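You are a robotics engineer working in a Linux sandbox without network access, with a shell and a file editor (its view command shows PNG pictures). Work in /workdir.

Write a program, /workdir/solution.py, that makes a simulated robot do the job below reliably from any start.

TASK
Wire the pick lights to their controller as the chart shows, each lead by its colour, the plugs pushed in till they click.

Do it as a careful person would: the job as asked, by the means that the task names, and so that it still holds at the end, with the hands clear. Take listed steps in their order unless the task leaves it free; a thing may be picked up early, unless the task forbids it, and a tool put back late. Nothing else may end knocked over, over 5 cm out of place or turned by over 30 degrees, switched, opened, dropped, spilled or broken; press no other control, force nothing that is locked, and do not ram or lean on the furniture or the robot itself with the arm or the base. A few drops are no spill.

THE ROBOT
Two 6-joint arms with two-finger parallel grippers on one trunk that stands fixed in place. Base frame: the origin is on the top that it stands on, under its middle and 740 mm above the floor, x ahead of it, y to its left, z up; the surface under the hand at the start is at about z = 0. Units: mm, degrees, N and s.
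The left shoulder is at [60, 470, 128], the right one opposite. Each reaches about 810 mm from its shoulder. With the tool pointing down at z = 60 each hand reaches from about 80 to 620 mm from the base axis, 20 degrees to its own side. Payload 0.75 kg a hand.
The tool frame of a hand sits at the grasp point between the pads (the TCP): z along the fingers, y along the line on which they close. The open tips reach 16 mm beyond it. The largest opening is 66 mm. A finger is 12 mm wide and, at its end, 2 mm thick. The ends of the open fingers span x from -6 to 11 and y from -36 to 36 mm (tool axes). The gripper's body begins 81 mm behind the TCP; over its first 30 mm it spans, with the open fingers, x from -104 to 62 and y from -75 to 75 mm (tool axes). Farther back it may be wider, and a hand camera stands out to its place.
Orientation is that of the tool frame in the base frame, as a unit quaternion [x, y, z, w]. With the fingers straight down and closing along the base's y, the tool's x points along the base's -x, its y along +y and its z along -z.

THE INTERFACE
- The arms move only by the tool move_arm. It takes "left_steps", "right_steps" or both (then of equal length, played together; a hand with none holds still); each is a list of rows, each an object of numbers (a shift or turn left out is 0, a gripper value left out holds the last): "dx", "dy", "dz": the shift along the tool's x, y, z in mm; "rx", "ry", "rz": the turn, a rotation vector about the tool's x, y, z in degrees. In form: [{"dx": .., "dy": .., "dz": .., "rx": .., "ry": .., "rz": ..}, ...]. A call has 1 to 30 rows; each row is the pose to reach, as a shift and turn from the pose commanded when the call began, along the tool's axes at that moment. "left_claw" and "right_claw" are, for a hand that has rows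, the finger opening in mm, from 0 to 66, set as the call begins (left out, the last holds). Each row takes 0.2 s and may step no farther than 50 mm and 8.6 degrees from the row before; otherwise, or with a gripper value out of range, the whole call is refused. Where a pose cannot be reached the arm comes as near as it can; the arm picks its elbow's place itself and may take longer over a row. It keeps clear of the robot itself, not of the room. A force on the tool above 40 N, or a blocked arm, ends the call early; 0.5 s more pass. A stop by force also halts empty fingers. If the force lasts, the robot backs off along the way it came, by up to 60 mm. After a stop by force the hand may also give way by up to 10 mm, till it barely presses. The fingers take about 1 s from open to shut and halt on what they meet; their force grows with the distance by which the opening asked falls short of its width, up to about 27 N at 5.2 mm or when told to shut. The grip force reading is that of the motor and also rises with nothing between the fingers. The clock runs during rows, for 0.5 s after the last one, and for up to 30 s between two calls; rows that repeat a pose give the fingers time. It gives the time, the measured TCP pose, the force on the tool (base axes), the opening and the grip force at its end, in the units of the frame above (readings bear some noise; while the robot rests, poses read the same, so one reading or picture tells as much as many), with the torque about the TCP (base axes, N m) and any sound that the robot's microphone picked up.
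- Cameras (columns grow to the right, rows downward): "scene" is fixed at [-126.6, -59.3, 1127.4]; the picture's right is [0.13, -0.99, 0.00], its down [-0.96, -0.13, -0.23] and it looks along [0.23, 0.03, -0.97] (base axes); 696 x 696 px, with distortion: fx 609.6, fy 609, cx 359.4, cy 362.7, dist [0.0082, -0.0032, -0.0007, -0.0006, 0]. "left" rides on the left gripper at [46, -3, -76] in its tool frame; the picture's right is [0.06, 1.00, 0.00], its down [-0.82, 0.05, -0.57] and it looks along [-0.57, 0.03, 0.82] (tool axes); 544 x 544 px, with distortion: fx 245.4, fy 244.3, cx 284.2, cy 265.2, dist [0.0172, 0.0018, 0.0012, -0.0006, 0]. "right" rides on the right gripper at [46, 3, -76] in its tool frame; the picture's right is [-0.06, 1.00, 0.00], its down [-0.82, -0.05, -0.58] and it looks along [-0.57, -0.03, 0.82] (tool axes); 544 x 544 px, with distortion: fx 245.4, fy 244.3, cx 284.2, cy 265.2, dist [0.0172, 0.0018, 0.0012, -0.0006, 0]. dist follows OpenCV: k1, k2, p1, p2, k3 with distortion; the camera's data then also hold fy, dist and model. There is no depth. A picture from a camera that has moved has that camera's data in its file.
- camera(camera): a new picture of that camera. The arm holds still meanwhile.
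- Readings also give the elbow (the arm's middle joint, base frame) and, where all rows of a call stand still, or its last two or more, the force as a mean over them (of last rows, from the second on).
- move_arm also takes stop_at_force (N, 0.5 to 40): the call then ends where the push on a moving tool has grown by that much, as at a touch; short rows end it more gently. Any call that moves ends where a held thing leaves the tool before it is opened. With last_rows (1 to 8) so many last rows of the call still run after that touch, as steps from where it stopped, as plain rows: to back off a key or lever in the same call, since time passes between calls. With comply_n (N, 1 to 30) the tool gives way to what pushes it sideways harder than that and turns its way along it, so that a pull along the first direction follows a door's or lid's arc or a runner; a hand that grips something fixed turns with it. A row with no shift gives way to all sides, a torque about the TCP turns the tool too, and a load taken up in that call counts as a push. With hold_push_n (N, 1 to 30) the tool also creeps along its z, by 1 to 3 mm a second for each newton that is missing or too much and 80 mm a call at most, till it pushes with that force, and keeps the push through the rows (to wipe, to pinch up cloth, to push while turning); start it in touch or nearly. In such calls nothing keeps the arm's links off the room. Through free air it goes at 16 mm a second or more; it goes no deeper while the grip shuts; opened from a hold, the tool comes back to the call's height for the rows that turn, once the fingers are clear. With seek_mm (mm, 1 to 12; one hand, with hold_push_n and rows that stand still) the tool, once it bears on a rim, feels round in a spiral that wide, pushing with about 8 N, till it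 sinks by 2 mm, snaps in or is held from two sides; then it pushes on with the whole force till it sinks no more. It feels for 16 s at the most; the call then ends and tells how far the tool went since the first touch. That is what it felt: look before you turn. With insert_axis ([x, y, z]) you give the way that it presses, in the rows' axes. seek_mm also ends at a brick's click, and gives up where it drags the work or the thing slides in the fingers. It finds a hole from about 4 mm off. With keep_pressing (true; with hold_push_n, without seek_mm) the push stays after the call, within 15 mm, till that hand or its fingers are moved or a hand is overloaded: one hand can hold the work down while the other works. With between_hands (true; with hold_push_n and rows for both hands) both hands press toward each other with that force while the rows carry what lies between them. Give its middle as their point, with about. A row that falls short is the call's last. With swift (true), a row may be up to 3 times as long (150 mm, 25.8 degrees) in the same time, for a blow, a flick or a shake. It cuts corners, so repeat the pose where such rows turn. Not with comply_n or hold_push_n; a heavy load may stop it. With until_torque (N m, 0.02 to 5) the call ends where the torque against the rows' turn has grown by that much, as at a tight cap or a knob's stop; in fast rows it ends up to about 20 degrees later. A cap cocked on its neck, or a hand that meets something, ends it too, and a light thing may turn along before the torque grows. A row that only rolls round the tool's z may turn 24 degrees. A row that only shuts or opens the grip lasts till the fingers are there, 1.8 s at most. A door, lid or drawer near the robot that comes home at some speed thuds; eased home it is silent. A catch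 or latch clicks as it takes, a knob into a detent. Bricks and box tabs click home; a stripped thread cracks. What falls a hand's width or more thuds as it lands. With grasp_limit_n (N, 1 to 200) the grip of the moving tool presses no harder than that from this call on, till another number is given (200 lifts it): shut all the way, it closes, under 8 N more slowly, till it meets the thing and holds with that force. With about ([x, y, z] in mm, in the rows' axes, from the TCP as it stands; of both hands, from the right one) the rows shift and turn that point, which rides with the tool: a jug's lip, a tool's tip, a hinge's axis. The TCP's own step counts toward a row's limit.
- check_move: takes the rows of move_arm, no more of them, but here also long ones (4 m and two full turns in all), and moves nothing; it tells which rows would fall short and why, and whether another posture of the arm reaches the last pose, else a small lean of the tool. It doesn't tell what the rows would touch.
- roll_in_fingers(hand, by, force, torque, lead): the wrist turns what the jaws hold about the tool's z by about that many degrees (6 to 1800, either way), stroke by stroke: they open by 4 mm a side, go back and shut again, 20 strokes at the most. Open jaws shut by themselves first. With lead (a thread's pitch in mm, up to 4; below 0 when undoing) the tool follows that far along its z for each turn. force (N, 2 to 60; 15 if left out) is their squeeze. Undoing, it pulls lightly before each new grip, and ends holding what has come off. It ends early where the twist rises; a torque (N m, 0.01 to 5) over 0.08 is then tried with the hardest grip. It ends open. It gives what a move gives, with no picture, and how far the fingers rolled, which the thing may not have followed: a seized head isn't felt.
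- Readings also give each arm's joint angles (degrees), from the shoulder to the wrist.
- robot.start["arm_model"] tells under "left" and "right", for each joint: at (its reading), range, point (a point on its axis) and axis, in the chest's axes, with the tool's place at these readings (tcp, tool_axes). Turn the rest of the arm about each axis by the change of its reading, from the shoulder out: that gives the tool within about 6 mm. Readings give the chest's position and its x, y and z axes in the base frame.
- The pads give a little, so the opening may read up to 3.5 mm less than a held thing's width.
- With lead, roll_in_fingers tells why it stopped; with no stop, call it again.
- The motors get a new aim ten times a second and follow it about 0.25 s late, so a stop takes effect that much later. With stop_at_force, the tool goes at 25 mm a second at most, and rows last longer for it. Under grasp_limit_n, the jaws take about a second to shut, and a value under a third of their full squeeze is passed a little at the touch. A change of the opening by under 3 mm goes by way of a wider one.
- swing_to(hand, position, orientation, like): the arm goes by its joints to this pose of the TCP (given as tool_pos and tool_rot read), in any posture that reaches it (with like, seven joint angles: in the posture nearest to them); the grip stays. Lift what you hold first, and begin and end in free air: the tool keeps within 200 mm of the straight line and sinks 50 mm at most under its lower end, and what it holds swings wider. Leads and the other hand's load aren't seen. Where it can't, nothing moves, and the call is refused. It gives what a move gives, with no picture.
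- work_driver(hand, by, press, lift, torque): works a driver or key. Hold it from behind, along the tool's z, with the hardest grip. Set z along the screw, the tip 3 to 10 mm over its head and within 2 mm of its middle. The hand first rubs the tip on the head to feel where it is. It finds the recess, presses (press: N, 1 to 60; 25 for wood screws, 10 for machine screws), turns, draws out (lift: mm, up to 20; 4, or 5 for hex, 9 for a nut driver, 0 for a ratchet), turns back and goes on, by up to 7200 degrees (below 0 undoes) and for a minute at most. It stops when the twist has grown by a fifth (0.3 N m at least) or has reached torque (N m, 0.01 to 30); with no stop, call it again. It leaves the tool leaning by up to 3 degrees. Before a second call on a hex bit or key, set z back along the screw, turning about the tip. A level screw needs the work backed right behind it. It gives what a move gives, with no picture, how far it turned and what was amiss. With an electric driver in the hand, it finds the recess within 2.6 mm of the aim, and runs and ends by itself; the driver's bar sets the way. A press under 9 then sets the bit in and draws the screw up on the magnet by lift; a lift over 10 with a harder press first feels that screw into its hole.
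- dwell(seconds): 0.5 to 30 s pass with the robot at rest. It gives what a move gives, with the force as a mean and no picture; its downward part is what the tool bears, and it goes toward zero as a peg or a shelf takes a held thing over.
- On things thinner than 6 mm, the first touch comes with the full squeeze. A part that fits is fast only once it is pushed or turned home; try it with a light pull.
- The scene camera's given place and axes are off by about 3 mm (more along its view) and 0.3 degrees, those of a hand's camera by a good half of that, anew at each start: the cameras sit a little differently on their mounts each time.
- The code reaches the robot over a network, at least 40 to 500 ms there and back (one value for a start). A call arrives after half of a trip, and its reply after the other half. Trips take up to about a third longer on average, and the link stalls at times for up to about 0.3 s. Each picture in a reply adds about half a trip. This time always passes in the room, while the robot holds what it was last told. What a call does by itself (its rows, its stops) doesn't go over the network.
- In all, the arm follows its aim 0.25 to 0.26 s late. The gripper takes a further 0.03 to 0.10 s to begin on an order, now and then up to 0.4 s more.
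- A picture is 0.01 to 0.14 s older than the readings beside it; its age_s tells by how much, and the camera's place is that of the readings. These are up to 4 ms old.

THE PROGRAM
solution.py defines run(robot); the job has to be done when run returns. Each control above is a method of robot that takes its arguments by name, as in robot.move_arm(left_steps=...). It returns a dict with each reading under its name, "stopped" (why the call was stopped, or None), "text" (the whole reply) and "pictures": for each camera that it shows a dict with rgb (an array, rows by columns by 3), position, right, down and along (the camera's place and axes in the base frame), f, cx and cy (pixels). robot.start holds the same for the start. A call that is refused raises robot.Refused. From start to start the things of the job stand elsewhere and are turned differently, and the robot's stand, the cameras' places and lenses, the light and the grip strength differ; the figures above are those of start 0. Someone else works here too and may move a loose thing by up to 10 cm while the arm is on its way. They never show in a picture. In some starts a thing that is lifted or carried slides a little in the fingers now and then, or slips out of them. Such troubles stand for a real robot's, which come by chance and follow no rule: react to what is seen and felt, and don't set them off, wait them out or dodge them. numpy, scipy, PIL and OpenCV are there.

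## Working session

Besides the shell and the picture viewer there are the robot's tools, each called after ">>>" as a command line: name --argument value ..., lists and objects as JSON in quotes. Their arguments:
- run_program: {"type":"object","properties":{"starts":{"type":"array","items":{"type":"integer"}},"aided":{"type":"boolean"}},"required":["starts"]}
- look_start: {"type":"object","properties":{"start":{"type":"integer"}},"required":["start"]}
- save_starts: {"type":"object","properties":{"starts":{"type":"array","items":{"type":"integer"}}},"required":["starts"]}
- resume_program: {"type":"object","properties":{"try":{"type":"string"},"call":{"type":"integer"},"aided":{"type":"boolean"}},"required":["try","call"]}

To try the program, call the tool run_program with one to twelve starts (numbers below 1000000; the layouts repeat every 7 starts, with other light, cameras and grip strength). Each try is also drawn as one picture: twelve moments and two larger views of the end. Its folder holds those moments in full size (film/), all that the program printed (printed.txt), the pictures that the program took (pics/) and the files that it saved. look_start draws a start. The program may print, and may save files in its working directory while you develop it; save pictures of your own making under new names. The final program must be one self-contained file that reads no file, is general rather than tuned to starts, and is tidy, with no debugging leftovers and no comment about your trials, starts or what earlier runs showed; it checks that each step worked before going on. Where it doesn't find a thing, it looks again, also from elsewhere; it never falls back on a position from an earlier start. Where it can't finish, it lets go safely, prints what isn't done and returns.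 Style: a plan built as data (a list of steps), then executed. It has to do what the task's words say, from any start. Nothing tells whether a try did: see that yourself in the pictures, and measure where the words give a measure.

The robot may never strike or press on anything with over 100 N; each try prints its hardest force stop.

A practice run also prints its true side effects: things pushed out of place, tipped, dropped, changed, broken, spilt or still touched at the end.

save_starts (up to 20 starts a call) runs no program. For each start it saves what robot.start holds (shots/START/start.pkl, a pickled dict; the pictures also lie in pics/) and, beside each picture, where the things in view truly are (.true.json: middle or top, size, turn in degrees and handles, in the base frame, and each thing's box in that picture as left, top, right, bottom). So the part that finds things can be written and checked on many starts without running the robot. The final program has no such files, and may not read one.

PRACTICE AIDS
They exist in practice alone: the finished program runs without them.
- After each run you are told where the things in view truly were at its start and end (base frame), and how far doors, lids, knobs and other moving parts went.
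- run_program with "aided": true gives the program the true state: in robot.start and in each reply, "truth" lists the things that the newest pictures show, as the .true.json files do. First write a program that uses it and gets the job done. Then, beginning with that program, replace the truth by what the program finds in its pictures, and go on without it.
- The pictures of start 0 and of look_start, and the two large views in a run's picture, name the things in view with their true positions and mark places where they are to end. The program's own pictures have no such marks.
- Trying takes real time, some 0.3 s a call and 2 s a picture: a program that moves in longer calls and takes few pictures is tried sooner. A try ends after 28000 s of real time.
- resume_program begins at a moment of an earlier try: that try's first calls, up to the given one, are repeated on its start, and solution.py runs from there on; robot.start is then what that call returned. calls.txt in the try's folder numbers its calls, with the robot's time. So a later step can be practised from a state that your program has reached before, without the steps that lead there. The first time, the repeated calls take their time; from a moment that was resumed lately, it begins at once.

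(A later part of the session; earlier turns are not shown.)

```bash
cd /workdir; cat src/g_job.py src/dev.py src/faults.py
```

```text
# ---------------------------------------------------------------- the job

Step = namedtuple("Step", "what action arguments tries")

TRAVEL_HEIGHT, CARRY_HEIGHT = 115.0, 72.0
CROSSING = 110.0  # how far a hand may go past the mast
SLACK = 230.0  # a plug that is taken farther than this from its lead's other plug drags that one along
LOOP_DEPTH = 165.0  # a wired lead lies within this distance of the boxes
SHUT = 4.0  # fingers that are closer than this hold nothing
GOOD_FIT = 0.35  # the share of a plug's outline that a picture has to show
SEATED_DEPTH = 10.8  # a latched plug's nose is seen at least this deep in its port
# Poses from which a hand looks at the boxes: box (from its own end of the rail), place, heading, lean, roll.
RAIL_LOOKS = [(0, (-70, 0, 100), 0, 8, 0), (0, (-60, -55, 70), 25, 22, 12), (1, (-75, 60, 70), -28, 0, 14),
              (1, (-50, 0, 58), 0, 15, 0), (2, (-75, 55, 75), -25, 20, -14), (2, (-60, 0, 60), 0, 10, 0),
              (2, (-75, -25, 70), 22, 0, 0)]
# Places from which a hand looks at the table, with its leans there.
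TABLE_LOOKS = [((135, 175, 205), (12, -15)), ((165, 60, 190), (10, -20)), ((170, 320, 205), (5, -20, -40))]
# Where a plug's tip is aimed, from the middle of its port, try by try.
AIMS = [(0, 0), (0, 0), (0, 0), (0, 1.3), (1.3, 0), (0, -1.3), (-1.3, 0), (0, 0)]


class Job:
    """The steps of the job. Each returns whether its aim is reached, or raises Trouble."""

    def __init__(self, robot):
        self.robot = robot
        self.troubles = (Trouble, robot.Refused, ValueError, IndexError, cv2.error)  # the last three: a fit breaks down
        self.arms = {hand: Arm(robot, hand, Chain(robot.start, hand)) for hand in HANDS}
        self.out = set(HANDS)  # the hands that are not parked
        self.table = Table()
        self.wiring = self.calibration = None
        self.held = None  # colour and grasp of the plug in a hand
        self.entered = {}  # the ports that hold a plug, with its colour
        self.latched, self.home = set(), set()  # those where it has latched; those where it was then seen fully in
        self.failed = []  # the grasps that have missed since the last one that held

    # ------------------------------------------------------------ moving about

    def travel(self, arm, target, height=TRAVEL_HEIGHT, claw=None):
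        """Goes up, across in front of the mast, and down to the target."""
        for hand in self.out - {arm.hand}:
            self.park(hand)
        self.out.add(arm.hand)
        first, last = raised(arm.tool, height), raised(target, height)
        way = [between(first, last, share) for share in np.linspace(0, 1, 7)[1:-1]]
        for tool in way:
            while mast_clearance(tool, arm.gap) < 25 and tool[0, 3] < 185:
                tool[0, 3] += 5
            while base_clearance(tool, arm.gap, arm.chain.points[0]) < 8 and tool[2, 3] < 190:
                tool[1, 3] -= 5 * arm.side
        arm.go(first, *way, last, target, step=40, claw=claw)

    def park(self, hand):
        arm = self.arms[hand]
        if hand in self.out:
            others, self.out = self.out - {hand}, set()
            try:
                arm.bend()
                self.travel(arm, hand_pose((250, 430 * arm.side, 225)))
            finally:
                self.out |= others
            self.out.discard(hand)
        return True

    def usable(self, hand, tool, opening):
        arm = self.arms[hand]
        return (arm.side * tool[1, 3] > -CROSSING and mast_clearance(tool, opening) > 4
                and base_clearance(tool, opening, arm.chain.points[0]) > 2
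                and rail_clearance(tool, opening, self.calibration.rail()) > 2 and arm.reaches(tool))

    # ------------------------------------------------------------ looking

    def look_from_above(self, arm, lean):
        self.travel(arm, hand_pose((250, 170 * arm.side, 370), 0, lean, -20 * arm.side), claw=66)
        return arm.look()

    def overviews(self):
        """Pictures of the rail and the chart: one from the scene camera, then pairs from the two hands."""
        yield [View(self.robot.camera(camera="scene")["pictures"]["scene"])]
        for lean in (8, 24, 36):
            yield [self.look_from_above(arm, lean) for arm in self.arms.values()]

    def find_chart_and_rail(self):
        buttons = None
        for views in self.overviews():
            rows = [row for row in map(find_buttons, views) if row is not None]
            say("   buttons", [row.ravel() for row in rows])  #DBG
            if rows and buttons is None:
                left, right = (row - row[CONTROLLER] for row in (rows[0], rows[-1]))  # each end from its own side
                buttons = np.r_[left[:CONTROLLER], right[CONTROLLER:]] + np.mean(rows, 0)[CONTROLLER]
            charts = [] if buttons is None else [read_chart(view, buttons) for view in views]
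            say("   charts", [bool(chart) for chart in charts])  #DBG
            self.wiring = next(filter(None, charts), None)
            if self.wiring:
                self.calibration = Calibration({hand: arm.chain for hand, arm in self.arms.items()}, buttons)
                for arm in self.arms.values():
                    arm.calibration = self.calibration
                say(self.wiring, self.calibration.values[24:])  #DBG
                return True
        return False

    def measure_box(self, arm, count, place, heading, lean, roll):
        box = count if arm.hand == "left" else BOXES - 1 - count
        target = hand_pose(np.multiply(place, (1, arm.side, 1)), heading * arm.side, lean, roll * arm.side)
        self.travel(arm, self.calibration.box(box) @ target, height=CARRY_HEIGHT, claw=66)
        return self.calibration.add(arm.look(), box, search=True)

    def calibrate(self, hand):
        """Measures the boxes on a hand's side, and with them that arm; a look that fails is taken again."""
        arm, missed = self.arms[hand], RAIL_LOOKS
        for _ in range(2):
            missed = [look for look in missed if not self.measure_box(arm, *look)]
            say("   missed", missed)  #DBG
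        say(hand, self.calibration.values[self.calibration.ARM[hand]], self.calibration.values[24:])  #DBG
        self.look_at_table(arm, *TABLE_LOOKS[0])
        return len(missed) <= 2 and len({look[0] for look in RAIL_LOOKS if look not in missed}) == 3

    def look_at_table(self, arm, place, leans):
        poses = [hand_pose(np.multiply(place, (1, arm.side, 1)), 0, lean) for lean in leans]
        self.travel(arm, poses[0], claw=66)
        for index, target in enumerate(poses):
            if index:
                arm.go(target)
            self.table.update(arm.look(), [self.seat(port) for port in self.entered])
        keepmap(self.table)  #DBG

    def loose_plugs(self, colour):
        return self.table.plugs(colour, self.loose_count(colour), self.calibration.rail()[2, 3])

    def loose_count(self, colour):
        return 2 - list(self.entered.values()).count(colour)

    def find_plugs(self, colour):
        """Looks for a lead's loose plugs from one place after another, till all of them are seen."""
        plugs = self.loose_plugs(colour)
        hands = sorted(HANDS, key=lambda hand: hand not in self.out)
        for (place, leans), hand in itertools.product(TABLE_LOOKS, hands):
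            if len(plugs) < self.loose_count(colour):
                self.look_at_table(self.arms[hand], place, leans)
                plugs = self.loose_plugs(colour)
        if not plugs:
            raise Trouble(f"no loose {colour} plug is in sight")
        return plugs

    def seat(self, port, depth=NOSE):
        """The pose of a plug whose nose is so deep in a port."""
        return self.calibration.port(port) @ pose((depth - TIP, 0, 0))

    def check_port(self, arm, colour, port):
        """Looks at a port and notes its state; returns how deep its plug is in, or None if it has none."""
        self.travel(arm, pose((-14, 0, 24)) @ Grasp(arm.hand).tool(self.seat(port)), height=CARRY_HEIGHT, claw=40)
        view = arm.look()
        fit = max((fit_plug([view], colour, self.seat(port, depth), (4, 1, 1, 3, 4, 3)) for depth in (NOSE, 6)),
                  key=lambda fit: fit.share)
        depth, *aside = apply(inv(self.calibration.port(port)) @ fit.pose, (TIP, 0, 0))
        say("   in port", port, np.r_[depth, aside], "%.2f" % fit.share, "latched" if port in self.latched else "")  #DBG
        self.home.discard(port)
        if fit.share < 0.3 or depth < 1.5 or np.abs(aside).max() > 4:
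            self.entered.pop(port, None)
            self.latched.discard(port)
            return None
        self.entered[port] = colour
        if port in self.latched and depth > SEATED_DEPTH:
            self.home.add(port)
        return depth

    # ------------------------------------------------------------ choosing

    def grasps(self, plug, port=None):
        """The grasps that can take this plug, the handiest first; with a port, those that can also plug it in."""
        places = [plug] + ([] if port is None else [self.seat(port)])
        stretch = lambda hand: max(np.linalg.norm(place[:3, 3] - self.arms[hand].chain.points[0]) for place in places)
        for tilt, hand in itertools.product(TILTS, sorted(HANDS, key=stretch)):
            grasp = Grasp(hand, *tilt)
            if (sum(other[:4] == grasp[:4] for other in self.failed) < 2 and (port is None or self.serves(grasp, port))
                    and self.usable(hand, grasp.tool(plug), grasp.opening)):
                yield grasp

    def handy(self, plug):
        return any(abs(grasp.roll) <= 10 for grasp in self.grasps(plug))

    def serves(self, grasp, port):
        return grasp.firm and self.usable(grasp.hand, grasp.carried(self.seat(port)), 2 * BODY[1])

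    def in_loop(self, colour, places, margin=0):
        """Which of the places lie where the lead of that colour will lie once it is wired."""
        left, right = (apply(inv(self.calibration.port(port)), places) for port in self.wiring[colour])
        return (left[..., 0] > -LOOP_DEPTH - margin) & (left[..., 1] < 20 + margin) & (right[..., 1] > -20 - margin)

    def spot(self, colour, plug, grasp, near, port=None, avoid=(), heading=0):
        """A free place next to `near` where this grasp can lay the plug down: within reach of its lead's
        other end, outside the loops of the leads to avoid, and such that it can then go into the port."""
        grid = np.array(list(itertools.product(range(10, 171, 10), range(-400, 401, 10), range(-60, 61, 20))), float)
        places, turns = np.c_[grid[:, :2], np.full(len(grid), self.calibration.rail()[2, 3] + BODY[2])], grid[:, 2]
        ways = np.c_[np.cos(np.radians(turns)), np.sin(np.radians(turns)), 0 * turns]
        room = self.table.room(colour, plug)(places[:, None] + ways[:, None] * np.arange(-24, 25, 6)[:, None]).min(1)
        cost = np.linalg.norm(places - near, axis=1) + np.abs(turns - heading) + 8 * np.maximum(0, 24 - room)
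        for other in avoid:
            cost += 1000 * self.in_loop(other, places, 30)
        for other in self.wiring[colour]:
            if other in self.entered:
                cost += 1000 * (np.linalg.norm(places - self.seat(other)[:3, 3], axis=1) > SLACK)
        arm, fallback = self.arms[grasp.hand], None
        within = (arm.side * places[:, 1] > -CROSSING) & (np.linalg.norm(places, axis=1) > 110)
        for index in np.flatnonzero(within)[np.argsort(cost[within])][:400]:
            place = flat(*places[index], turns[index])
            if self.usable(grasp.hand, grasp.carried(place), 40):
                if port is None or any(self.serves(Grasp(hand), port) and all(
                        self.usable(hand, Grasp(hand).tool(place @ pose(turn=(0, 0, turn))), 60) for turn in (-25, 25))
                        for hand in HANDS):
                    return place
                fallback = place if fallback is None else fallback
        if fallback is None:
            raise Trouble(f"there is no place for the {colour} plug")
        return fallback

    # ------------------------------------------------------------ handling a plug

    def pick(self, colour, plug, grasp):
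        """Takes a plug from the table; returns the grasp as it came to be and the plug's pose in the hand."""
        arm, level = self.arms[grasp.hand], self.calibration.rail()[2, 3]
        say("  pick", colour, show(plug), grasp)  #DBG
        self.travel(arm, pose((0, 0, 42)) @ grasp.tool(plug), claw=44)
        views = [arm.look()]
        self.table.update(views[0], [self.seat(port) for port in self.entered])
        near = [seen for seen in self.loose_plugs(colour) if np.linalg.norm(difference(seen, plug)[:3]) < 25]
        fits = [fit_plug(views, colour, guess, (5, 5, 1.5, 5, 5, 12)) for guess in near + [plug]]
        fit = max(fits, key=lambda fit: fit.share)
        say("   hover", show(fit.pose), "%.2f" % fit.share)  #DBG
        if fit.share < GOOD_FIT:
            raise Trouble(f"the {colour} plug is no longer where it was seen")
        grasp = free_pinch(views[0], fit.pose, grasp, self.failed)
        if not self.usable(grasp.hand, grasp.tool(fit.pose), grasp.opening):
            grasp = next((free_pinch(views[0], fit.pose, other, self.failed) for other in self.grasps(fit.pose)
                          if other.hand == grasp.hand), None)
            if grasp is None:
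                raise Trouble(f"the {colour} plug is out of this hand's reach")
        self.failed.append(grasp)
        arm.go(grasp.tool(fit.pose @ pose((-10, 0, 14))), step=12, claw=grasp.opening, hold=1)
        views.append(arm.look())
        lying = flat(*fit.pose[:2, 3], level + BODY[2], heading_of(fit.pose))
        fit = fit_plug(views, colour, lying, (5, 5, 1.5, 5, 5, 5))
        say("   near", show(fit.pose), "%.2f" % fit.share, grasp)  #DBG
        if fit.share < GOOD_FIT:
            raise Trouble(f"the {colour} plug has moved")
        arm.go(grasp.tool(fit.pose @ pose((0, 0, 5))), grasp.tool(fit.pose), step=4)
        arm.grip(0)
        if not (SHUT if grasp.back > BODY[0] else 11) < arm.gap < 17.5 + abs(grasp.roll) / 10:
            raise Trouble(f"the fingers did not close on the {colour} plug")
        self.held, self.failed = (colour, grasp), []
        in_hand = inv(arm.tool) @ fit.pose
        in_hand[1, 3] = 0
        in_hand[:3, :3] = (inv(grasp.carried(fit.pose)) @ flat(0, 0, 0, heading_of(fit.pose)))[:3, :3]
        arm.go(pose(fit.pose[:3, :3] @ (-6, 0, 0) + (0, 0, 28)) @ arm.tool, step=12)
        return grasp, self.see_in_hand(arm, arm.look(), colour, in_hand)

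    def see_in_hand(self, arm, view, colour, in_hand):
        """The held plug's pose in the tool's frame, or None where the picture does not show it well."""
        if arm.gap < SHUT:
            raise Trouble(f"the {colour} plug has slipped out of the fingers")
        fit = fit_plug([view], colour, view.tool @ in_hand, (4, 3, 4, 2, 8, 3))
        say("   in hand", show(inv(view.tool @ in_hand) @ fit.pose), "tips", apply(inv(fit.pose) @ view.tool, FINGER_TIP), "%.2f" % fit.share)  #DBG
< truncated lines 263-319 >
...      self.travel(arm, at(-30), height=CARRY_HEIGHT)
        correction = np.zeros(2)
        for aim in AIMS:
            arm.go(at(-15, correction), step=5)
            view = arm.look()
            self.calibration.add(view, port // 2)
            say("   port seen", self.calibration.sightings[-1].view is view)  #DBG
            in_hand = self.see_in_hand(arm, view, colour, in_hand)
            if not self.can_insert(arm, in_hand, port):
                break
            arm.clicked = False
            arm.go(at(-10, aim + correction), at(1.5, aim + correction), step=3)
            touch = self.push(arm, in_hand, port, ())
            say("   touch", port, aim, correction, touch)  #DBG
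            if self.push(arm, in_hand, port, (5, 7, 9), aim + correction / 2)[0] > 3:
                self.entered[port] = colour
                self.push_home(arm, in_hand, port, range(11, 22, 2))
                return True
            correction = np.clip(correction + 0.7 * (aim - touch[1:]), -3, 3)
            arm.press(pose(-4 * self.seat(port)[:3, 0]) @ arm.tool, self.seat(port), -1)
        arm.go(pose(-15 * self.seat(port)[:3, 0]) @ arm.tool, step=8)
        return False

    def shove(self, arm, port, depth):
        """Pushes home a plug that is in its port, with the fingers on its boot and against the back of its body."""
        grasp, plug = Grasp(arm.hand, lean=20, back=BODY[0] + 7, opening=22, rise=0), self.seat(port, depth)
        arm.go(grasp.tool(plug @ pose((-10, 0, 16))), step=12, claw=grasp.opening, hold=1)
        arm.go(grasp.tool(plug), step=4)
        arm.grip(0)
        arm.clicked = False
        self.push_home(arm, inv(arm.tool) @ plug, port, range(10, 29, 3))

    def let_go(self):
        """After trouble: lays down what a hand still holds, opens it and lifts it clear."""
        if self.held:
            colour, grasp = self.held
            arm = self.arms[grasp.hand]
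            here = flat(*arm.tool[:3, 3])
            in_port = any(np.linalg.norm(difference(self.seat(port), here)[:3]) < 25 for port in self.entered)
            if arm.gap > SHUT and not in_port:
                with contextlib.suppress(*self.troubles):
                    arm.go(pose((-20 * (here[0, 3] > 150), 0, 0)) @ arm.tool, step=8)
                    self.lay_down(self.spot(colour, here, grasp, here[:3, 3]))
        for hand in self.out:
            if self.held or self.arms[hand].tool[2, 3] < TRAVEL_HEIGHT:
                with contextlib.suppress(*self.troubles):
                    self.release(self.arms[hand])

    def move(self, colour, plug, near, via=None, **wishes):
        """Carries a plug to a free spot, by way of a given place if there is one."""
        grasp = next(self.grasps(plug), None)
        if grasp is None:
            self.failed = []
            raise Trouble(f"no hand can take the {colour} plug")
        grasp, _ = self.pick(colour, plug, grasp)
        if via is not None:
            arm = self.arms[grasp.hand]
            via = flat(via[0], arm.side * np.clip(arm.side * via[1], 20 - CROSSING, 290), 0)
            self.travel(arm, raised(grasp.carried(via), CARRY_HEIGHT - 15), height=CARRY_HEIGHT - 15)
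        self.lay_down(self.spot(colour, plug, grasp, near, **wishes))

    def plug_in(self, colour, plug, grasp, port):
        """Takes a plug and pushes it into the port; one that sits badly in the hand is laid down again."""
        grasp, in_hand = self.pick(colour, plug, grasp)
        arm = self.arms[grasp.hand]
        ready = grasp.firm and self.can_insert(arm, in_hand, port)
        if ready and self.insert(arm, colour, in_hand, port):
            self.check_port(arm, colour, port)
            return
        self.lay_down(self.spot(colour, plug, grasp, self.front(port), port))
        if ready:
            self.calibrate(grasp.hand)

    # ------------------------------------------------------------ the steps for a lead

    def front(self, port):
        return self.seat(port, -65)[:3, 3] * (1, 1, 0)

    def nearest_arm(self, port):
        return self.arms[HANDS[int(self.seat(port)[1, 3] < 0)]]

    def make_room(self, colour, earlier):
        """Moves the loose plugs of other leads from where this lead is going to lie, one in each go."""
        self.look_at_table(self.nearest_arm(self.wiring[colour][0]), *TABLE_LOOKS[0])
        for other in LEADS:
            for plug in self.loose_plugs(other):
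                if other != colour and self.in_loop(colour, plug[:3, 3]):
                    with self.table.changing(other):
                        self.move(other, plug, plug[:3, 3], avoid=earlier[other] + (colour,))
                    return False
        return True

    def may_go_first(self, port, other_plug, other_port):
        """Whether a port can be served while its lead's other plug still lies loose."""
        away = other_plug[:3, 3] - self.seat(port)[:3, 3]
        return (away[1] * (port - other_port) > 30 and np.linalg.norm(away) < SLACK + 80
                and (np.linalg.norm(away) > SLACK + 25 or self.handy(other_plug)))

    def advance(self, colour, ports):
        """Plugs in one of a lead's loose plugs or, where none can go in as they lie, lays one better."""
        pairs = list(zip(self.find_plugs(colour), ports))
        if sum(self.front(port)[1] - plug[1, 3] for plug, port in pairs) < 0:
            pairs.reverse()  # the plug that goes ahead comes first
        for (plug, port), other in zip(pairs, pairs[::-1]):
            grasp = next(self.grasps(plug, port), None)
            if grasp and (len(pairs) == 1 or self.may_go_first(port, *other)):
                return self.plug_in(colour, plug, grasp, port)
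        handy = [pair for pair in pairs if self.handy(pair[0])]
        if len(pairs) == 2 and len(handy) == 1:
            (plug, port), (stuck, _) = sorted(pairs, key=lambda pair: pair is not handy[0])
            side = np.sign(plug[1, 3] - stuck[1, 3])
            return self.move(colour, plug, self.front(port) + (0, 60 * side, 0),
                             via=(150, stuck[1, 3] + side * (SLACK + 85)), port=port)
        plug, port = pairs[0]
        if np.linalg.norm(self.front(port) - plug[:3, 3]) < 120 and next(self.grasps(plug, port), None):
            return self.move(colour, pairs[-1][0], self.front(pairs[-1][1]), port=pairs[-1][1])
        ahead = self.front(port)[1] - pairs[-1][0][1, 3]
        heading = 60 * np.sign(ahead) if len(pairs) == 2 and abs(ahead) > SLACK else 0
        return self.move(colour, plug, self.front(port), port=port, heading=heading)

    def wire(self, colour):
        """One go at a lead."""
        ports = [port for port in self.wiring[colour] if port not in self.home]
        begun = [port for port in ports if port in self.entered]
        if begun:
            arm = self.nearest_arm(begun[0])
            depth = self.check_port(arm, colour, begun[0])
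            if depth is not None and begun[0] not in self.home:
                self.shove(arm, begun[0], depth)
                self.check_port(arm, colour, begun[0])
        elif ports:
            with self.table.changing(colour):
                self.advance(colour, ports)
        return self.wired(colour)

    def wired(self, colour):
        return bool(self.wiring) and self.home.issuperset(self.wiring[colour])

    def inspect(self, colour):
        """Looks at both ends of a lead once more, and mends what is amiss."""
        for port in self.wiring[colour][::-1]:
            self.check_port(self.nearest_arm(port), colour, port)
        return self.wire(colour)

    def wiring_plan(self):
        """The steps for all leads. A lead is wired once no loose plug lies in its place, and a long way is
        gone late, when the leads that it crosses are fast."""
        plugs = {colour: self.loose_plugs(colour) for colour in LEADS}
        ways = {colour: sum(abs(self.front(port)[1] - plug[1, 3]) + 2 * SLACK * (not self.handy(plug))
                            for plug, port in zip(plugs[colour], self.wiring[colour])) for colour in LEADS}
        order = min(itertools.permutations(LEADS), key=lambda order: sum(
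            sum(self.in_loop(first, plug[:3, 3]) for plug in plugs[later]) + ways[first] / 400
            for first, later in itertools.combinations(order, 2)))
        earlier = {colour: order[:order.index(colour)] for colour in order}
        plan = []
        for colour in order:
            plan += [Step(f"make room for the {colour} lead", self.make_room, (colour, earlier), 6),
                     Step(f"plug in both ends of the {colour} lead", self.wire, (colour,), 14)]
        return plan + [Step(f"find the {colour} lead in its two ports", self.inspect, (colour,), 6)
                       for colour in sorted(LEADS, key=self.wiring.get, reverse=True)]


def carry_out(job, plan):
    """Runs each step till it has worked or its tries are used up; returns the steps that are not done."""
    undone = []
    for step in plan:
        say("STEP", step.what)  #DBG
        for _ in range(step.tries):
            try:
                if step.action(*step.arguments):
                    break
            except job.troubles as trouble:
                say("TROUBLE", repr(trouble))  #DBG
                limit(job)  #DBG
                print(f"Trouble at the step '{step.what}': {trouble}")
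                job.let_go()
        else:
            undone.append(step.what)
    return undone


def run(robot):
    job = Job(robot)
    parking = [Step(f"park the {hand} hand", job.park, (hand,), 3) for hand in HANDS]
    preparation = parking + [Step("find the chart and the boxes", job.find_chart_and_rail, (), 2)]
    calibration = [Step(f"measure the boxes with the {hand} hand", job.calibrate, (hand,), 3) for hand in HANDS[::-1]]
    undone = carry_out(job, preparation) or carry_out(job, calibration)
    if not undone:
        carry_out(job, job.wiring_plan())
    undone += [f"plug in both ends of the {colour} lead" for colour in LEADS if not job.wired(colour)]
    undone += carry_out(job, parking)
    for what in undone:
        print(f"Not done: {what}.")
    if not undone:
        print("All four leads are wired as the chart shows, and every plug has latched.")
    summary(job)  #DBG
import pickle, time, sys
np.set_printoptions(precision=1,suppress=True,linewidth=200)
OUT=open('log.txt','w'); LOG=[]; NV=[0]; LINES=[]
def say(*a):
    print(*a,file=OUT,flush=True); LINES.append(' '.join(map(str,a)))
def note(s,target,force=None):
    r=s.reply; f=sys._getframe(2); tag=f.f_code.co_name+('<'+f.f_back.f_code.co_name if f.f_code.co_name=='travel' else '')
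    extra=[l for l in r['text'].split('\n') if not l.startswith(('left_','right_','chest','time_s','left joints','right joints','hardest','stops so'))]
    if len(LOG)>650: pickle.dump(LOG,open('log.pkl','wb')); raise SystemError('too long')
    LOG.append(dict(hand=s.hand,tag=tag,target=target,tool=s.tool,lead=s.lead,angles=s.angles,force=force,F=s.force,gap=s.gap,t=r['time_s'],extra=extra))
    say('%.0f'%r['time_s'],s.hand[0],tag,'' if force is None else force,target[:3,3].round(),'err',difference(s.tool,target),'F',s.force.round(),'gap',s.gap,*['!! '+e[:200] for e in extra])
def keep(v):
    d={k:getattr(v,k) for k in('pose','read_pose','focal','centre','dist','hand','angles','gap','mount','tool') if hasattr(v,k)}; d['png']=cv2.imencode('.png',v.rgb)[1]
    pickle.dump(d,open('v%03d.pkl'%NV[0],'wb')); v.n=NV[0]; say('   view',NV[0]); NV[0]+=1
def keepmap(t):
    m=t.maps; im=np.dstack([m['blue'],m['green']*.7+m['yellow'],m['red']+m['yellow']])[::-1,::-1]
    cv2.imwrite('map%03d.png'%(NV[0]-1),(im.clip(0,1)*255).astype(np.uint8))
def show(T): return np.r_[T[:3,3],Rotation.from_matrix(T[:3,:3]).as_euler('xyz',degrees=True)]
def limit(job):
    if sum('TROUBLE' in l and 'INJECTED' not in l for l in LINES)>9: summary(job); raise SystemError('too many troubles')
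def summary(job):
    pickle.dump(LOG,open('log.pkl','wb'))
    c=lambda w:sum(w in l for l in LINES)
    print('picks',c('  pick '),'touches',c('   touch'),'shoves',c(' shove ')//2,'troubles',c('TROUBLE'),'pulls',c('  pull ')//4,'views',NV[0])




# practice only: fault injection
MODE = dict(drop=0.08, scramble=3, blind=1.0)
_run = run
def run(robot):
    rng = np.random.default_rng(int(abs(sum(robot.start['right_tool_pos']) * 1000 + sum(robot.start['left_tool_pos']) * 77)))
    if rng.random() < MODE['blind']:
        print('blind')
        old = Job.overviews
        def overviews(self):
            g = old(self); next(g); pairs = list(g)
            b = np.array([[278,274],[278,114],[278,-56],[278,-226],[278,-386.]])
            print([''.join('-B'[find_buttons(v) is not None] + '-C'[bool(read_chart(v, b))] + ' ' for v in p) for p in pairs])
            yield from pairs
        Job.overviews = overviews
    old_travel = Job.travel; drops = [0]
    def travel(self, arm, target, height=TRAVEL_HEIGHT, claw=None):
        if self.held and self.held[1].hand == arm.hand and sys._getframe(1).f_code.co_name != 'let_go' and rng.random() < MODE['drop'] and drops[0] < 4 and self.faults:
            drops[0] += 1
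            share = rng.uniform(0.1, 1.0)
            mid = between(raised(arm.tool, height), raised(target, height), share)
            while mast_clearance(mid, arm.gap) < 25: mid[0, 3] += 5
            old_travel(self, arm, mid, height)
            arm.grip(24); arm.grip(0)
            raise Trouble('INJECTED drop %s %s' % (self.held[0], mid[:3, 3].round()))
        return old_travel(self, arm, target, height, claw)
    Job.travel = travel; Job.faults = True
    old_plan = Job.wiring_plan
    def wiring_plan(self):
        self.faults = False
        for colour in rng.permutation(LEADS)[:MODE['scramble']]:
            colour = str(colour)
            try:
                plugs = [p for p in self.find_plugs(colour) if self.handy(p)]
                if not plugs: continue
                plug = plugs[rng.integers(len(plugs))]
                with self.table.changing(colour):
                    grasp, _ = self.pick(colour, plug, next(self.grasps(plug)))
                    for _ in range(300):
                        place = flat(*(plug[:2, 3] + rng.uniform(-130, 130, 2)), rng.uniform(10, 50), rng.uniform(-100, 100))
                        if place[0, 3] > -30 and self.usable(grasp.hand, grasp.carried(place), 40): break
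                    print('scramble', colour, show(place)[[0, 1, 2, 5]])
                    self.travel(self.arms[grasp.hand], grasp.carried(place), height=CARRY_HEIGHT)
                    self.release(self.arms[grasp.hand])
            except Trouble as t:
                print('scramble trouble', t); self.let_go()
        if MODE['scramble']:
            for hand in HANDS: self.look_at_table(self.arms[hand], *TABLE_LOOKS[0])
        self.faults = True
        return old_plan(self)
    Job.wiring_plan = wiring_plan
    _run(robot)
```

```bash
cd /workdir; sed -n 255,325p src/g_job.py; cat src/c_plug.py
```

```text
        return grasp, self.see_in_hand(arm, arm.look(), colour, in_hand)

    def see_in_hand(self, arm, view, colour, in_hand):
        """The held plug's pose in the tool's frame, or None where the picture does not show it well."""
        if arm.gap < SHUT:
            raise Trouble(f"the {colour} plug has slipped out of the fingers")
        fit = fit_plug([view], colour, view.tool @ in_hand, (4, 3, 4, 2, 8, 3))
        say("   in hand", show(inv(view.tool @ in_hand) @ fit.pose), "tips", apply(inv(fit.pose) @ view.tool, FINGER_TIP), "%.2f" % fit.share)  #DBG
        return inv(view.tool) @ fit.pose if fit.share > GOOD_FIT else None

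    def lay_down(self, place):
        _, grasp = self.held
        arm, target = self.arms[grasp.hand], grasp._replace(rise=grasp.rise + 1).carried(place)
        say("  lay down", show(place))  #DBG
        self.travel(arm, pose((0, 0, 15)) @ target, height=CARRY_HEIGHT)
        arm.go(target, step=5)
        self.release(arm)

    def release(self, arm):
        self.held = None
        arm.grip(26)
        arm.go(pose((0, 0, 25)) @ arm.tool, step=12)

    def can_insert(self, arm, in_hand, port):
        if in_hand is None:
            return False
        back, _, height = apply(inv(in_hand), FINGER_TIP)
        return -12.5 < back < 2 and height < -0.5 and self.usable(arm.hand, self.seat(port) @ inv(in_hand), arm.gap)

    def push(self, arm, in_hand, port, forces, aim=(0, 0)):
        """Pushes the plug into its port harder and harder till it clicks; returns where its tip has come."""
        mouth = self.calibration.port(port)
        tip = lambda: apply(inv(mouth) @ arm.tool @ in_hand, (TIP, 0, 0))
        for force in forces:
            if not arm.clicked:
                depth = min(tip()[0] + 1.5, NOSE)
                arm.press(self.seat(port, depth) @ pose((0, *aim)) @ inv(in_hand), mouth, force)
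                say("      tip", tip())  #DBG
        return tip()

    def holds(self, arm, port):
        """Pulls lightly at the plug in the fingers: one that has latched stays in."""
        mouth, before = self.calibration.port(port), arm.tool
        for force in (0, -1.5, -2.5, -3.5):
            arm.press(pose(1.5 * np.sign(force) * mouth[:3, 0]) @ arm.tool, mouth, force)
            say("      pull", force, difference(arm.tool, before)[:3])  #DBG
            if difference(before, arm.tool)[:3] @ mouth[:3, 0] > 2.5:
                return False
        return True

    def push_home(self, arm, in_hand, port, forces):
        """Pushes a plug that has entered its port till it latches, and lets it go."""
        self.push(arm, in_hand, port, forces)
        latched = arm.clicked or self.holds(arm, port)
        if not latched:
            self.push(arm, in_hand, port, forces)
        if latched or arm.clicked:
            self.latched.add(port)
        arm.press(arm.tool, self.seat(port), 0)
        self.release(arm)

    def insert(self, arm, colour, in_hand, port):
        """Brings the held plug's nose into the port and pushes; returns whether it went in."""
        at = lambda depth, aim=(0, 0): self.seat(port, depth) @ pose((0, *aim)) @ inv(in_hand)
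        self.travel(arm, at(-30), height=CARRY_HEIGHT)
        correction = np.zeros(2)
        for aim in AIMS:
            arm.go(at(-15, correction), step=5)
            view = arm.look()
            self.calibration.add(view, port // 2)
            say("   port seen", self.calibration.sightings[-1].view is view)  #DBG
# ---------------------------------------------------------------- plugs

# A plug's frame lies in the middle of its coloured body; x points to the nose, z to the side with the tab.
BODY, BODY_ROUNDING = np.array([13.85, 7.9, 6.5]), 1.8
NOSE, BOOT, BOOT_RADII = 13.0, 10.0, (4.8, 3.35)
TIP = BODY[0] + NOSE


def plug_outline(plug, eye):
    """Edge rows of the outline that a plug's body and boot show to an eye."""
    eye, core, rows = apply(inv(plug), eye), BODY - BODY_ROUNDING, []
    for axis, count in ((0, 12), (1, 7), (2, 4)):
        along, others = np.eye(3)[axis], [i for i in range(3) if i != axis]
        for signs in itertools.product((-1, 1), repeat=2):
            corner = np.zeros(3)
            corner[others] = signs
            out = unit(np.cross(along, corner * core - eye))
            out *= np.sign(out @ corner)
            if (out * corner >= 0).all():
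                rows += [np.r_[(corner + t * along) * core + BODY_ROUNDING * out, out, along]
                         for t in np.linspace(-0.92, 0.92, count)]
    for sign, t in itertools.product((-1, 1), np.linspace(0.35, 0.95, 5)):
        out = sign * unit(np.cross((1, 0, 0), eye))
        rows.append(np.r_[(-BODY[0] - BOOT * t, 0, 0) + out * np.interp(t, (0, 1), BOOT_RADII), out, 1, 0, 0])
    return placed(plug, np.array(rows))


def plug_patch(view, plug, margin):
    """A mask of the pixels that a plug covers."""
    corners = np.array(list(itertools.product((-1, 1), repeat=3))) * (BODY + margin)
    boot = corners * (1, 0.55, 0.6) - (BOOT, 0, 0)
    patch = np.zeros(view.gray.shape, np.uint8)
    for points in (apply(plug, corners), apply(plug, boot)):
        if (view.local(points)[:, 2] > 20).all():
            cv2.fillConvexPoly(patch, cv2.convexHull(view.project(points).round().astype(np.int32)), 1)
    return patch


def trace_plug(view, colour, plug, reach):
    """Where the picture has the edge of that colour, across each point of the plug's outline."""
    edges = plug_outline(plug, view.pose[:3, 3])
    pixels, normals = view.normals(edges)
    offsets = np.arange(-reach - 2.5, reach + 2.6, 0.5)
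    line = (pixels[:, None] + normals[:, None] * offsets[:, None]).clip(-9, 9999)
    inside, light = sample(view.mask(colour), line, cv2.INTER_LINEAR), sample(view.light, line)
    strength = np.linalg.norm(light[:, 6:-4] - light[:, 4:-6], axis=2)
    offset, _, good = peaks(strength, inside[:, :-10] - inside[:, 10:] > 0.6, offsets[5:-5])
    good &= (pixels.min(1) > 5) & (pixels.max(1) < min(view.gray.shape) - 6)
    return edges[good, :3], (pixels + normals * offset[:, None])[good], normals[good], len(edges)


Fit = namedtuple("Fit", "pose share")


def fit_plug(views, colour, guess, spread):
    """Fits a plug's pose to its outlines; spread says how sure the guess is, along its own axes."""
    plug, prior = guess, np.diag(np.array(spread, float) ** -2)
    for reach in (16, 12, 8, 6, 4, 3, 2, 2):
        traces = [trace_plug(view, colour, plug, reach) for view in views]
        errors, slopes = zip(*(view.misfit(*trace[:3]) for view, trace in zip(views, traces)))
        error, slope = np.concatenate(errors), np.vstack(slopes) @ own_twists(plug)
        away, rest = difference(inv(guess) @ plug, np.eye(4)), error
        for _ in range(3):
            weights = 1 / (1 + (rest / (0.25 * reach)) ** 2) / 0.4 ** 2
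            information = slope.T * weights @ slope + prior
            change = -np.linalg.solve(information, slope.T * weights @ error + prior @ away)
            rest = error + slope @ change
        plug = plug @ pose(change[:3], change[3:])
    share = (np.abs(rest) < 0.7).sum() / sum(trace[3] for trace in traces)
    return Fit(plug, share)
```

```bash
cd /workdir; cat src/b_cal.py; cat core.py vs.py; ls runs | tail -20
```

```text
# ---------------------------------------------------------------- the arms' geometry and the rail

HANDS = ("left", "right")
JOINTS = [0, 1, 3, 4, 5, 6]
BOXES, CONTROLLER = 5, 2
# A box's frame lies on the table under the middle of its face; x points into the box.
PORT_SIDE, PORT_HEIGHT, PORT_SIZE = 26.0, 34.0, (6.82, 4.9)
BUTTON, BUTTON_HEIGHTS = np.array([42.0, -26.0]), (74.0, 85.0)
FINGER_OUTLINE = np.array([[5, 0, 17], [-6, 0, 17], [-32, 0, -47], [-33, 2, -62],
                           [-33, 80, -62], [18, 80, -31], [18, 18, -31]], float)


class Chain:
    """The kinematics of one arm."""

    def __init__(self, start, hand):
        model = start["arm_model"][hand]
        chest = np.array(start["chest position"])
        self.zero = np.array(model["at"])[JOINTS]
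        self.points = np.array(model["point"])[JOINTS] + chest
        self.axes = unit(np.array(model["axis"])[JOINTS])
        self.limits = np.array(model["range"])[JOINTS]
        self.tool = frame(model["tcp"] + chest, Rotation.from_matrix(np.array(model["tool_axes"]).T))

    def forward(self, angles):
        """The tool's pose and the joints' twists."""
        link, axes, points = np.eye(4), [], []
        for axis, point, angle in zip(self.axes, self.points, angles - self.zero):
            axes.append(link[:3, :3] @ axis)
            points.append(apply(link, point))
            step = pose(turn=axis * angle)
            step[:3, 3] = point - step[:3, :3] @ point
            link = link @ step
        return link @ self.tool, screws(np.array(axes), np.array(points))

    def elbow(self, angles):
        place = self.points[2]
        for joint in (1, 0):
            place = self.points[joint] + apply(pose(turn=self.axes[joint] * (angles - self.zero)[joint]),
                                               place - self.points[joint])
        return place

    def solve(self, target, angles):
        """The joint angles next to the given ones that reach the target, or None."""
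        for _ in range(30):
            tool, twists = self.forward(angles)
            slope = np.r_[twists[:3] + np.cross(twists[3:].T, tool[:3, 3]).T, np.degrees(twists[3:])]
            change = np.linalg.lstsq(slope, difference(target, tool), rcond=None)[0]
            angles = angles + change / max(1, np.abs(change).max() / 20)
            if np.abs(change).max() < 1e-3:
                return angles
        return None


def rectangle(middle, wide, high, kind, counts, trim):
    """Edge rows of a rectangle: bright inside (kind 1), dark inside (-1) or a thin bright line (0)."""
    middle, wide, high = (np.array(v, float) for v in (middle, wide, high))
    return np.array([np.r_[middle + sign * out + t * along, -sign * (kind or 1) * unit(out), unit(along), kind == 0]
                     for along, out, count in ((wide, high, counts[0]), (high, wide, counts[1]))
                     for sign in (-1, 1) for t in np.linspace(-trim, trim, count)])


def box_edges(box):
    """The ports and the name plate of a pick light, or the ports and the display of the controller."""
    if box == CONTROLLER:
        top = rectangle((41.12, 23.1, 83), (0, 23.3, 0), (12.08, 0, 0), -1, (14, 8), 0.7)
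    else:
        top = rectangle((13.63, 0, 70), (0, 45, 0), (9.75, 0, 0), 1, (20, 8), 0.85)
    ports = [rectangle((0, side, PORT_HEIGHT), (0, PORT_SIZE[0], 0), (0, 0, PORT_SIZE[1]),
                       -(box == CONTROLLER), (6, 4), 0.7) for side in (PORT_SIDE, -PORT_SIDE)]
    return np.vstack([np.c_[rows, np.tile((box, 3 * box + part), (len(rows), 1))]
                      for part, rows in enumerate([top] + ports)])


RAIL_EDGES = np.vstack([box_edges(box) for box in range(BOXES)])


def hide_fingers(view, tool, gap):
    hidden = np.ones(view.gray.shape, np.uint8)
    hidden[2:-40, 2:-2] = 0
    for side in (-1, 1):
        outline = apply(tool, (FINGER_OUTLINE + [0, gap / 2, 0]) * [1, side, 1])
        cv2.fillPoly(hidden, [view.project(outline).round().astype(np.int32)], 1)
    view.free = 1 - cv2.dilate(hidden, np.ones((9, 9), np.uint8))


def find_buttons(view):
    """The places of the five buttons from left to right: two orange ones on each side of the green one."""
    def spots(colour, z):
        found = []
        for pixels in blobs(view.mask(colour)):
            points = view.at_height(pixels, z)[:, :2]
            if 2.2 < np.sqrt(np.linalg.eigvalsh(np.cov(points.T)).clip(0)).mean() < 9:
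                found.append(points.mean(0))
        return found

    best, least = None, 10.0
    orange = [p for p in spots("orange", BUTTON_HEIGHTS[0]) if np.linalg.norm(p) < 800]
    for green in spots("green", BUTTON_HEIGHTS[1]):
        for four in itertools.combinations(orange[:16], 4):
            row = np.array(sorted(list(four) + [green], key=lambda p: -p[1]))
            gaps = np.linalg.norm(np.diff(row, axis=0), axis=1)
            crooked = np.linalg.svd(row - row.mean(0))[1][1]
            if (row[CONTROLLER] == green).all() and 100 < gaps.min() and gaps.max() < 260 and crooked < least:
                best, least = row, crooked
    return best


def contrast(view, pixels, normals, lines):
    """How strongly the picture shows each edge, a step or a thin line, at each of its trial pixels."""
    at = lambda t: sample(view.gray, (pixels + t * normals[:, None]).clip(-9, 9999))
    strength = np.where(lines[:, None] > 0, 0.8 * (2 * at(0) - at(-1.5) - at(1.5)), at(0.5) - at(-0.5))
    return strength / (at(0).mean(1, keepdims=True).clip(0) + 0.0014)


def square(reach, step):
    return np.array(list(itertools.product(np.arange(-reach, reach + 0.1, step), repeat=2)))


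Sighting = namedtuple("Sighting", "view rows pixels normals")


class Calibration:
    """Joint offsets and camera mount of each arm and the places of the boxes, fitted to the boxes' edges."""
    ARM = {"left": slice(0, 12), "right": slice(12, 24)}
    RAIL, SPACING = slice(24, 28), slice(28, 33)
    SPREAD = np.r_[2 * [1, 1, 1, 3, 3, 3, 1.7, 1.7, 1.7, 0.3, 0.3, 0.3], 20, 20, 1.5, 2, 8, 6, 0.01, 6, 8]
    JITTER = np.array([0.15, 0.15, 0.15, 0.08, 0.08, 0.08, 0.1])

    def __init__(self, chains, buttons):
        self.chains = chains
        left = unit(buttons[0] - buttons[-1])
        ahead = np.array([left[1], -left[0]])
        middle = buttons[CONTROLLER] + ahead * ((buttons - buttons[CONTROLLER]) @ ahead).mean()
        origin = middle - BUTTON[0] * ahead - BUTTON[1] * left
        self.guess = np.r_[np.zeros(24), origin, 0, np.degrees(np.arctan2(ahead[1], ahead[0])),
                           (buttons - buttons[CONTROLLER]) @ left]
        self.values = self.guess.copy()
        self.sightings, self.known = [], set()
        self.information = np.diag(self.SPREAD ** -2.0)

    def offsets(self, hand):
        return self.values[self.ARM[hand]][:6]

    def rail(self):
        return flat(*self.values[self.RAIL])

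    def box(self, box):
        return self.rail() @ pose((0, self.values[self.SPACING][box], 0))

    def port(self, port):
        """The frame of a port's mouth; the ports count from the left, two to a box."""
        return self.box(port // 2) @ pose((0, -PORT_SIDE if port % 2 else PORT_SIDE, PORT_HEIGHT))

    def edges(self):
        edges = RAIL_EDGES.copy()
        edges[:, 1] += self.values[self.SPACING][edges[:, 10].astype(int)]
        return placed(self.rail(), edges)

    def place(self, view):
        """Gives a hand camera's view its true pose; returns that pose's twists for the arm's values."""
        values, chain = self.values[self.ARM[view.hand]], self.chains[view.hand]
        view.tool, twists = chain.forward(view.angles + values[:6])
        view.pose = view.tool @ view.mount @ pose(values[6:9], values[9:])
        return np.c_[twists, own_twists(view.pose)]

    def equations(self, sighting, tolerance, noise=0.4):
        """The normal equations of one picture, with that picture's own small errors taken out."""
        view, count = sighting.view, len(self.values)
        arm, edges = self.place(view), self.edges()[sighting.rows]
        error, wrench = view.misfit(edges[:, :3], sighting.pixels, sighting.normals)
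        rail = wrench @ own_twists(self.rail())
        slope = np.zeros((len(error), count + 7))
        slope[:, self.ARM[view.hand]] = -wrench @ arm
        slope[:, self.RAIL] = np.c_[wrench[:, :3], rail[:, 5]]
        slope[np.arange(len(error)), self.SPACING.start + edges[:, 10].astype(int)] = rail[:, 1]
        slope[:, count:] = own = np.c_[wrench @ own_twists(view.pose), 1 - edges[:, 9]]
        rest = error
        for _ in range(3):
            weights = 1 / (1 + (rest / tolerance) ** 2) / noise ** 2
            absorb = np.linalg.solve(own.T * weights @ own + np.diag(self.JITTER ** -2), own.T * weights)
            rest = error - own @ absorb @ error
        shared = slope[:, :count]
        reduced = (shared - own @ absorb @ shared).T * weights
        return reduced @ shared, reduced @ error, rest

    def refit(self):
        for _ in range(2):
            self.information = np.diag(self.SPREAD ** -2.0)
            pull = self.information @ (self.values - self.guess)
            for sighting in self.sightings:
                matrix, vector, _ = self.equations(sighting, 0.5)
                self.information, pull = self.information + matrix, pull + vector
            self.values = self.values - np.linalg.solve(self.information, pull)

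    def measure(self, view, boxes, wander):
        """Finds the boxes' edges next to where they are expected; each rectangle may first shift as a whole."""
        self.place(view)
        edges = self.edges()
        pixels, normals = view.normals(edges)
        near = np.linalg.norm(view.local(edges[:, :3]), axis=1) < 330
        visible = view.shows(edges[:, :3]) & near & np.isin(edges[:, 10], list(boxes))
        shifts = square(wander, 1.0)
        for part in np.unique(edges[visible, 11]):
            own = visible & (edges[:, 11] == part)
            score = contrast(view, pixels[own, None] + shifts, normals[own], edges[own, 9]).clip(-0.2, 0.6).sum(0)
            pixels[own] += shifts[score.argmax()]
        offsets = np.arange(-2, 2.1, 0.5)
        strength = contrast(view, pixels[:, None] + normals[:, None] * offsets[:, None], normals, edges[:, 9])
        offset, height, good = peaks(strength, 1, offsets)
        rows = np.flatnonzero(visible & good & (height > 0.11))
        return Sighting(view, rows, (pixels + normals * offset[:, None])[rows], normals[rows]), visible

    def search(self, view, box):
        """Finds a box in a picture whose pose is still some degrees off."""
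        self.place(view)
        edges = self.edges()
        rows = np.flatnonzero((edges[:, 10] == box) & (edges[:, 9] == 0))
        image = cv2.GaussianBlur(16 * np.sqrt(view.gray ** (1 / GAMMA) + 0.016), (0, 0), 1.5)
        slopes = cv2.merge([cv2.Sobel(image, -1, *order) / 8 * view.free for order in ((1, 0), (0, 1))])
        shifts = square(66, 2.0)
        start, best, found = view.pose, -np.inf, None
        toward = edges[rows, :3].mean(0) - start[:3, 3]
        for roll, nearer in itertools.product((-6, -4, -2, 0, 2, 4, 6), (-0.08, -0.04, 0, 0.04, 0.08)):
            view.pose = moved(start, np.r_[nearer * toward, roll * unit(toward)])
            pixels, normals = view.normals(edges[rows])
            across = (sample(slopes, pixels + shifts[:, None], cv2.INTER_LINEAR) * normals).sum(2)
            score = across.clip(-0.3, 0.6).mean(1)
            if score.max() > best:
                best, found = score.max(), Sighting(view, rows, pixels + shifts[score.argmax()], normals)
        return found

    def add(self, view, box, search=False):
        """Takes a picture into the fit if it shows that box well; tells whether it did."""
        before, boxes = self.values, self.known | {box}

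        def settle(sighting, tolerance, noise):
            for _ in range(3):
                matrix, vector, rest = self.equations(sighting, tolerance, noise)
                pull = vector + self.information @ (self.values - before)
                self.values = self.values - np.linalg.solve(matrix + self.information, pull)
            return rest

        if search:
            settle(self.search(view, box), 50, 3)
        for wander, tolerance, noise in ((10, 3, 3), (6, 1.5, 1.5), (2, 0.8, 0.4), (0, 0.5, 0.4), (0, 0.5, 0.4)):
            sighting, visible = self.measure(view, boxes if wander < 10 else [box], wander)
            matched = sighting.rows[np.abs(settle(sighting, tolerance, noise)) < 0.7] if len(sighting.rows) else []
        own = RAIL_EDGES[:, 10] == box
        ports = own & (RAIL_EDGES[:, 11] % 3 > 0)
        self.last = own[matched].sum(), own[visible].sum(), ports[matched].sum(), ports[visible].sum()  #DBG
        good = (own[matched].sum() > 0.55 * own[visible].sum()
                and ports[matched].sum() > max(9, 0.45 * ports[visible].sum()))
        if good:
            self.known = boxes
            self.sightings.append(sighting)
            self.refit()
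        else:
            self.values = before
        self.place(view)
        return good


import glob,pickle,time,sys,json,os
from util import ld,save,sheet
exec(''.join(open('/workdir/src/'+f).read() for f in('a_geo.py','b_cal.py','c_plug.py','d_arm.py','e_table.py','f_grasp.py','g_job.py')))
np.set_printoptions(precision=1,suppress=True,linewidth=200)
def show(T): return np.r_[T[:3,3],Rotation.from_matrix(T[:3,:3]).as_euler('xyz',degrees=True)]
def things(i): return json.load(open(f'/workdir/shots/{i}/pics/000_scene.true.json'))['things']
def lv(f):
    d=pickle.load(open(f,'rb')); R=d['read_pose']
    if 'png' in d: d['rgb']=cv2.imdecode(d.pop('png'),1)
    v=View(dict(rgb=d['rgb'],position=R[:3,3],right=R[:3,0],down=R[:3,1],along=R[:3,2],f=d['focal'][0],fy=d['focal'][1],cx=d['centre'][0],cy=d['centre'][1],dist=d['dist']))
    for k,x in d.items(): setattr(v,k,x)
    if 'mount' in d:
        P=v.pose; v.pose=v.read_pose; hide_fingers(v,v.read_pose@inv(v.mount),v.gap); v.pose=P
    return v
def pic(f):
    from PIL import Image
    d=json.load(open(f[:-4]+'.json')); d['rgb']=np.array(Image.open(f).convert('RGB')); return d
say=print
from core import *
run=sys.argv[1]; ims=[]; S=float(os.environ.get('S',0.7))
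for n in sys.argv[2:]:
    if n[0]=='m': im=cv2.imread(f'runs/{run}/map{int(n[1:]):03d}.png')[...,::-1]; im=cv2.resize(im,(int(544*S),int(544*S*im.shape[0]/im.shape[1]))); im=np.vstack([im,np.zeros((int(544*S)-im.shape[0],im.shape[1],3),np.uint8)])
    else: im=cv2.resize(lv(f'runs/{run}/v{int(n):03d}.pkl').rgb[::-1,::-1],(int(544*S),)*2,interpolation=cv2.INTER_AREA if S<1 else 2)
    im=im.copy(); cv2.putText(im,n,(5,20),0,0.7,(255,255,0),2); ims.append(im)
c=min(len(ims),int(os.environ.get('C',4)))
while len(ims)%c: ims.append(ims[0]*0)
save('s',np.vstack([np.hstack(ims[i:i+c]) for i in range(0,len(ims),c)]))
020_start123
026_start1007
026_start1026
026_start1041
026_start1048
026_start1051
026_start1052
026_start1064
026_start1066
026_start1083
026_start12
026_start122
026_start13
027_start140
027_start141
027_start142
027_start143
027_start144
027_start145
027_start146
```

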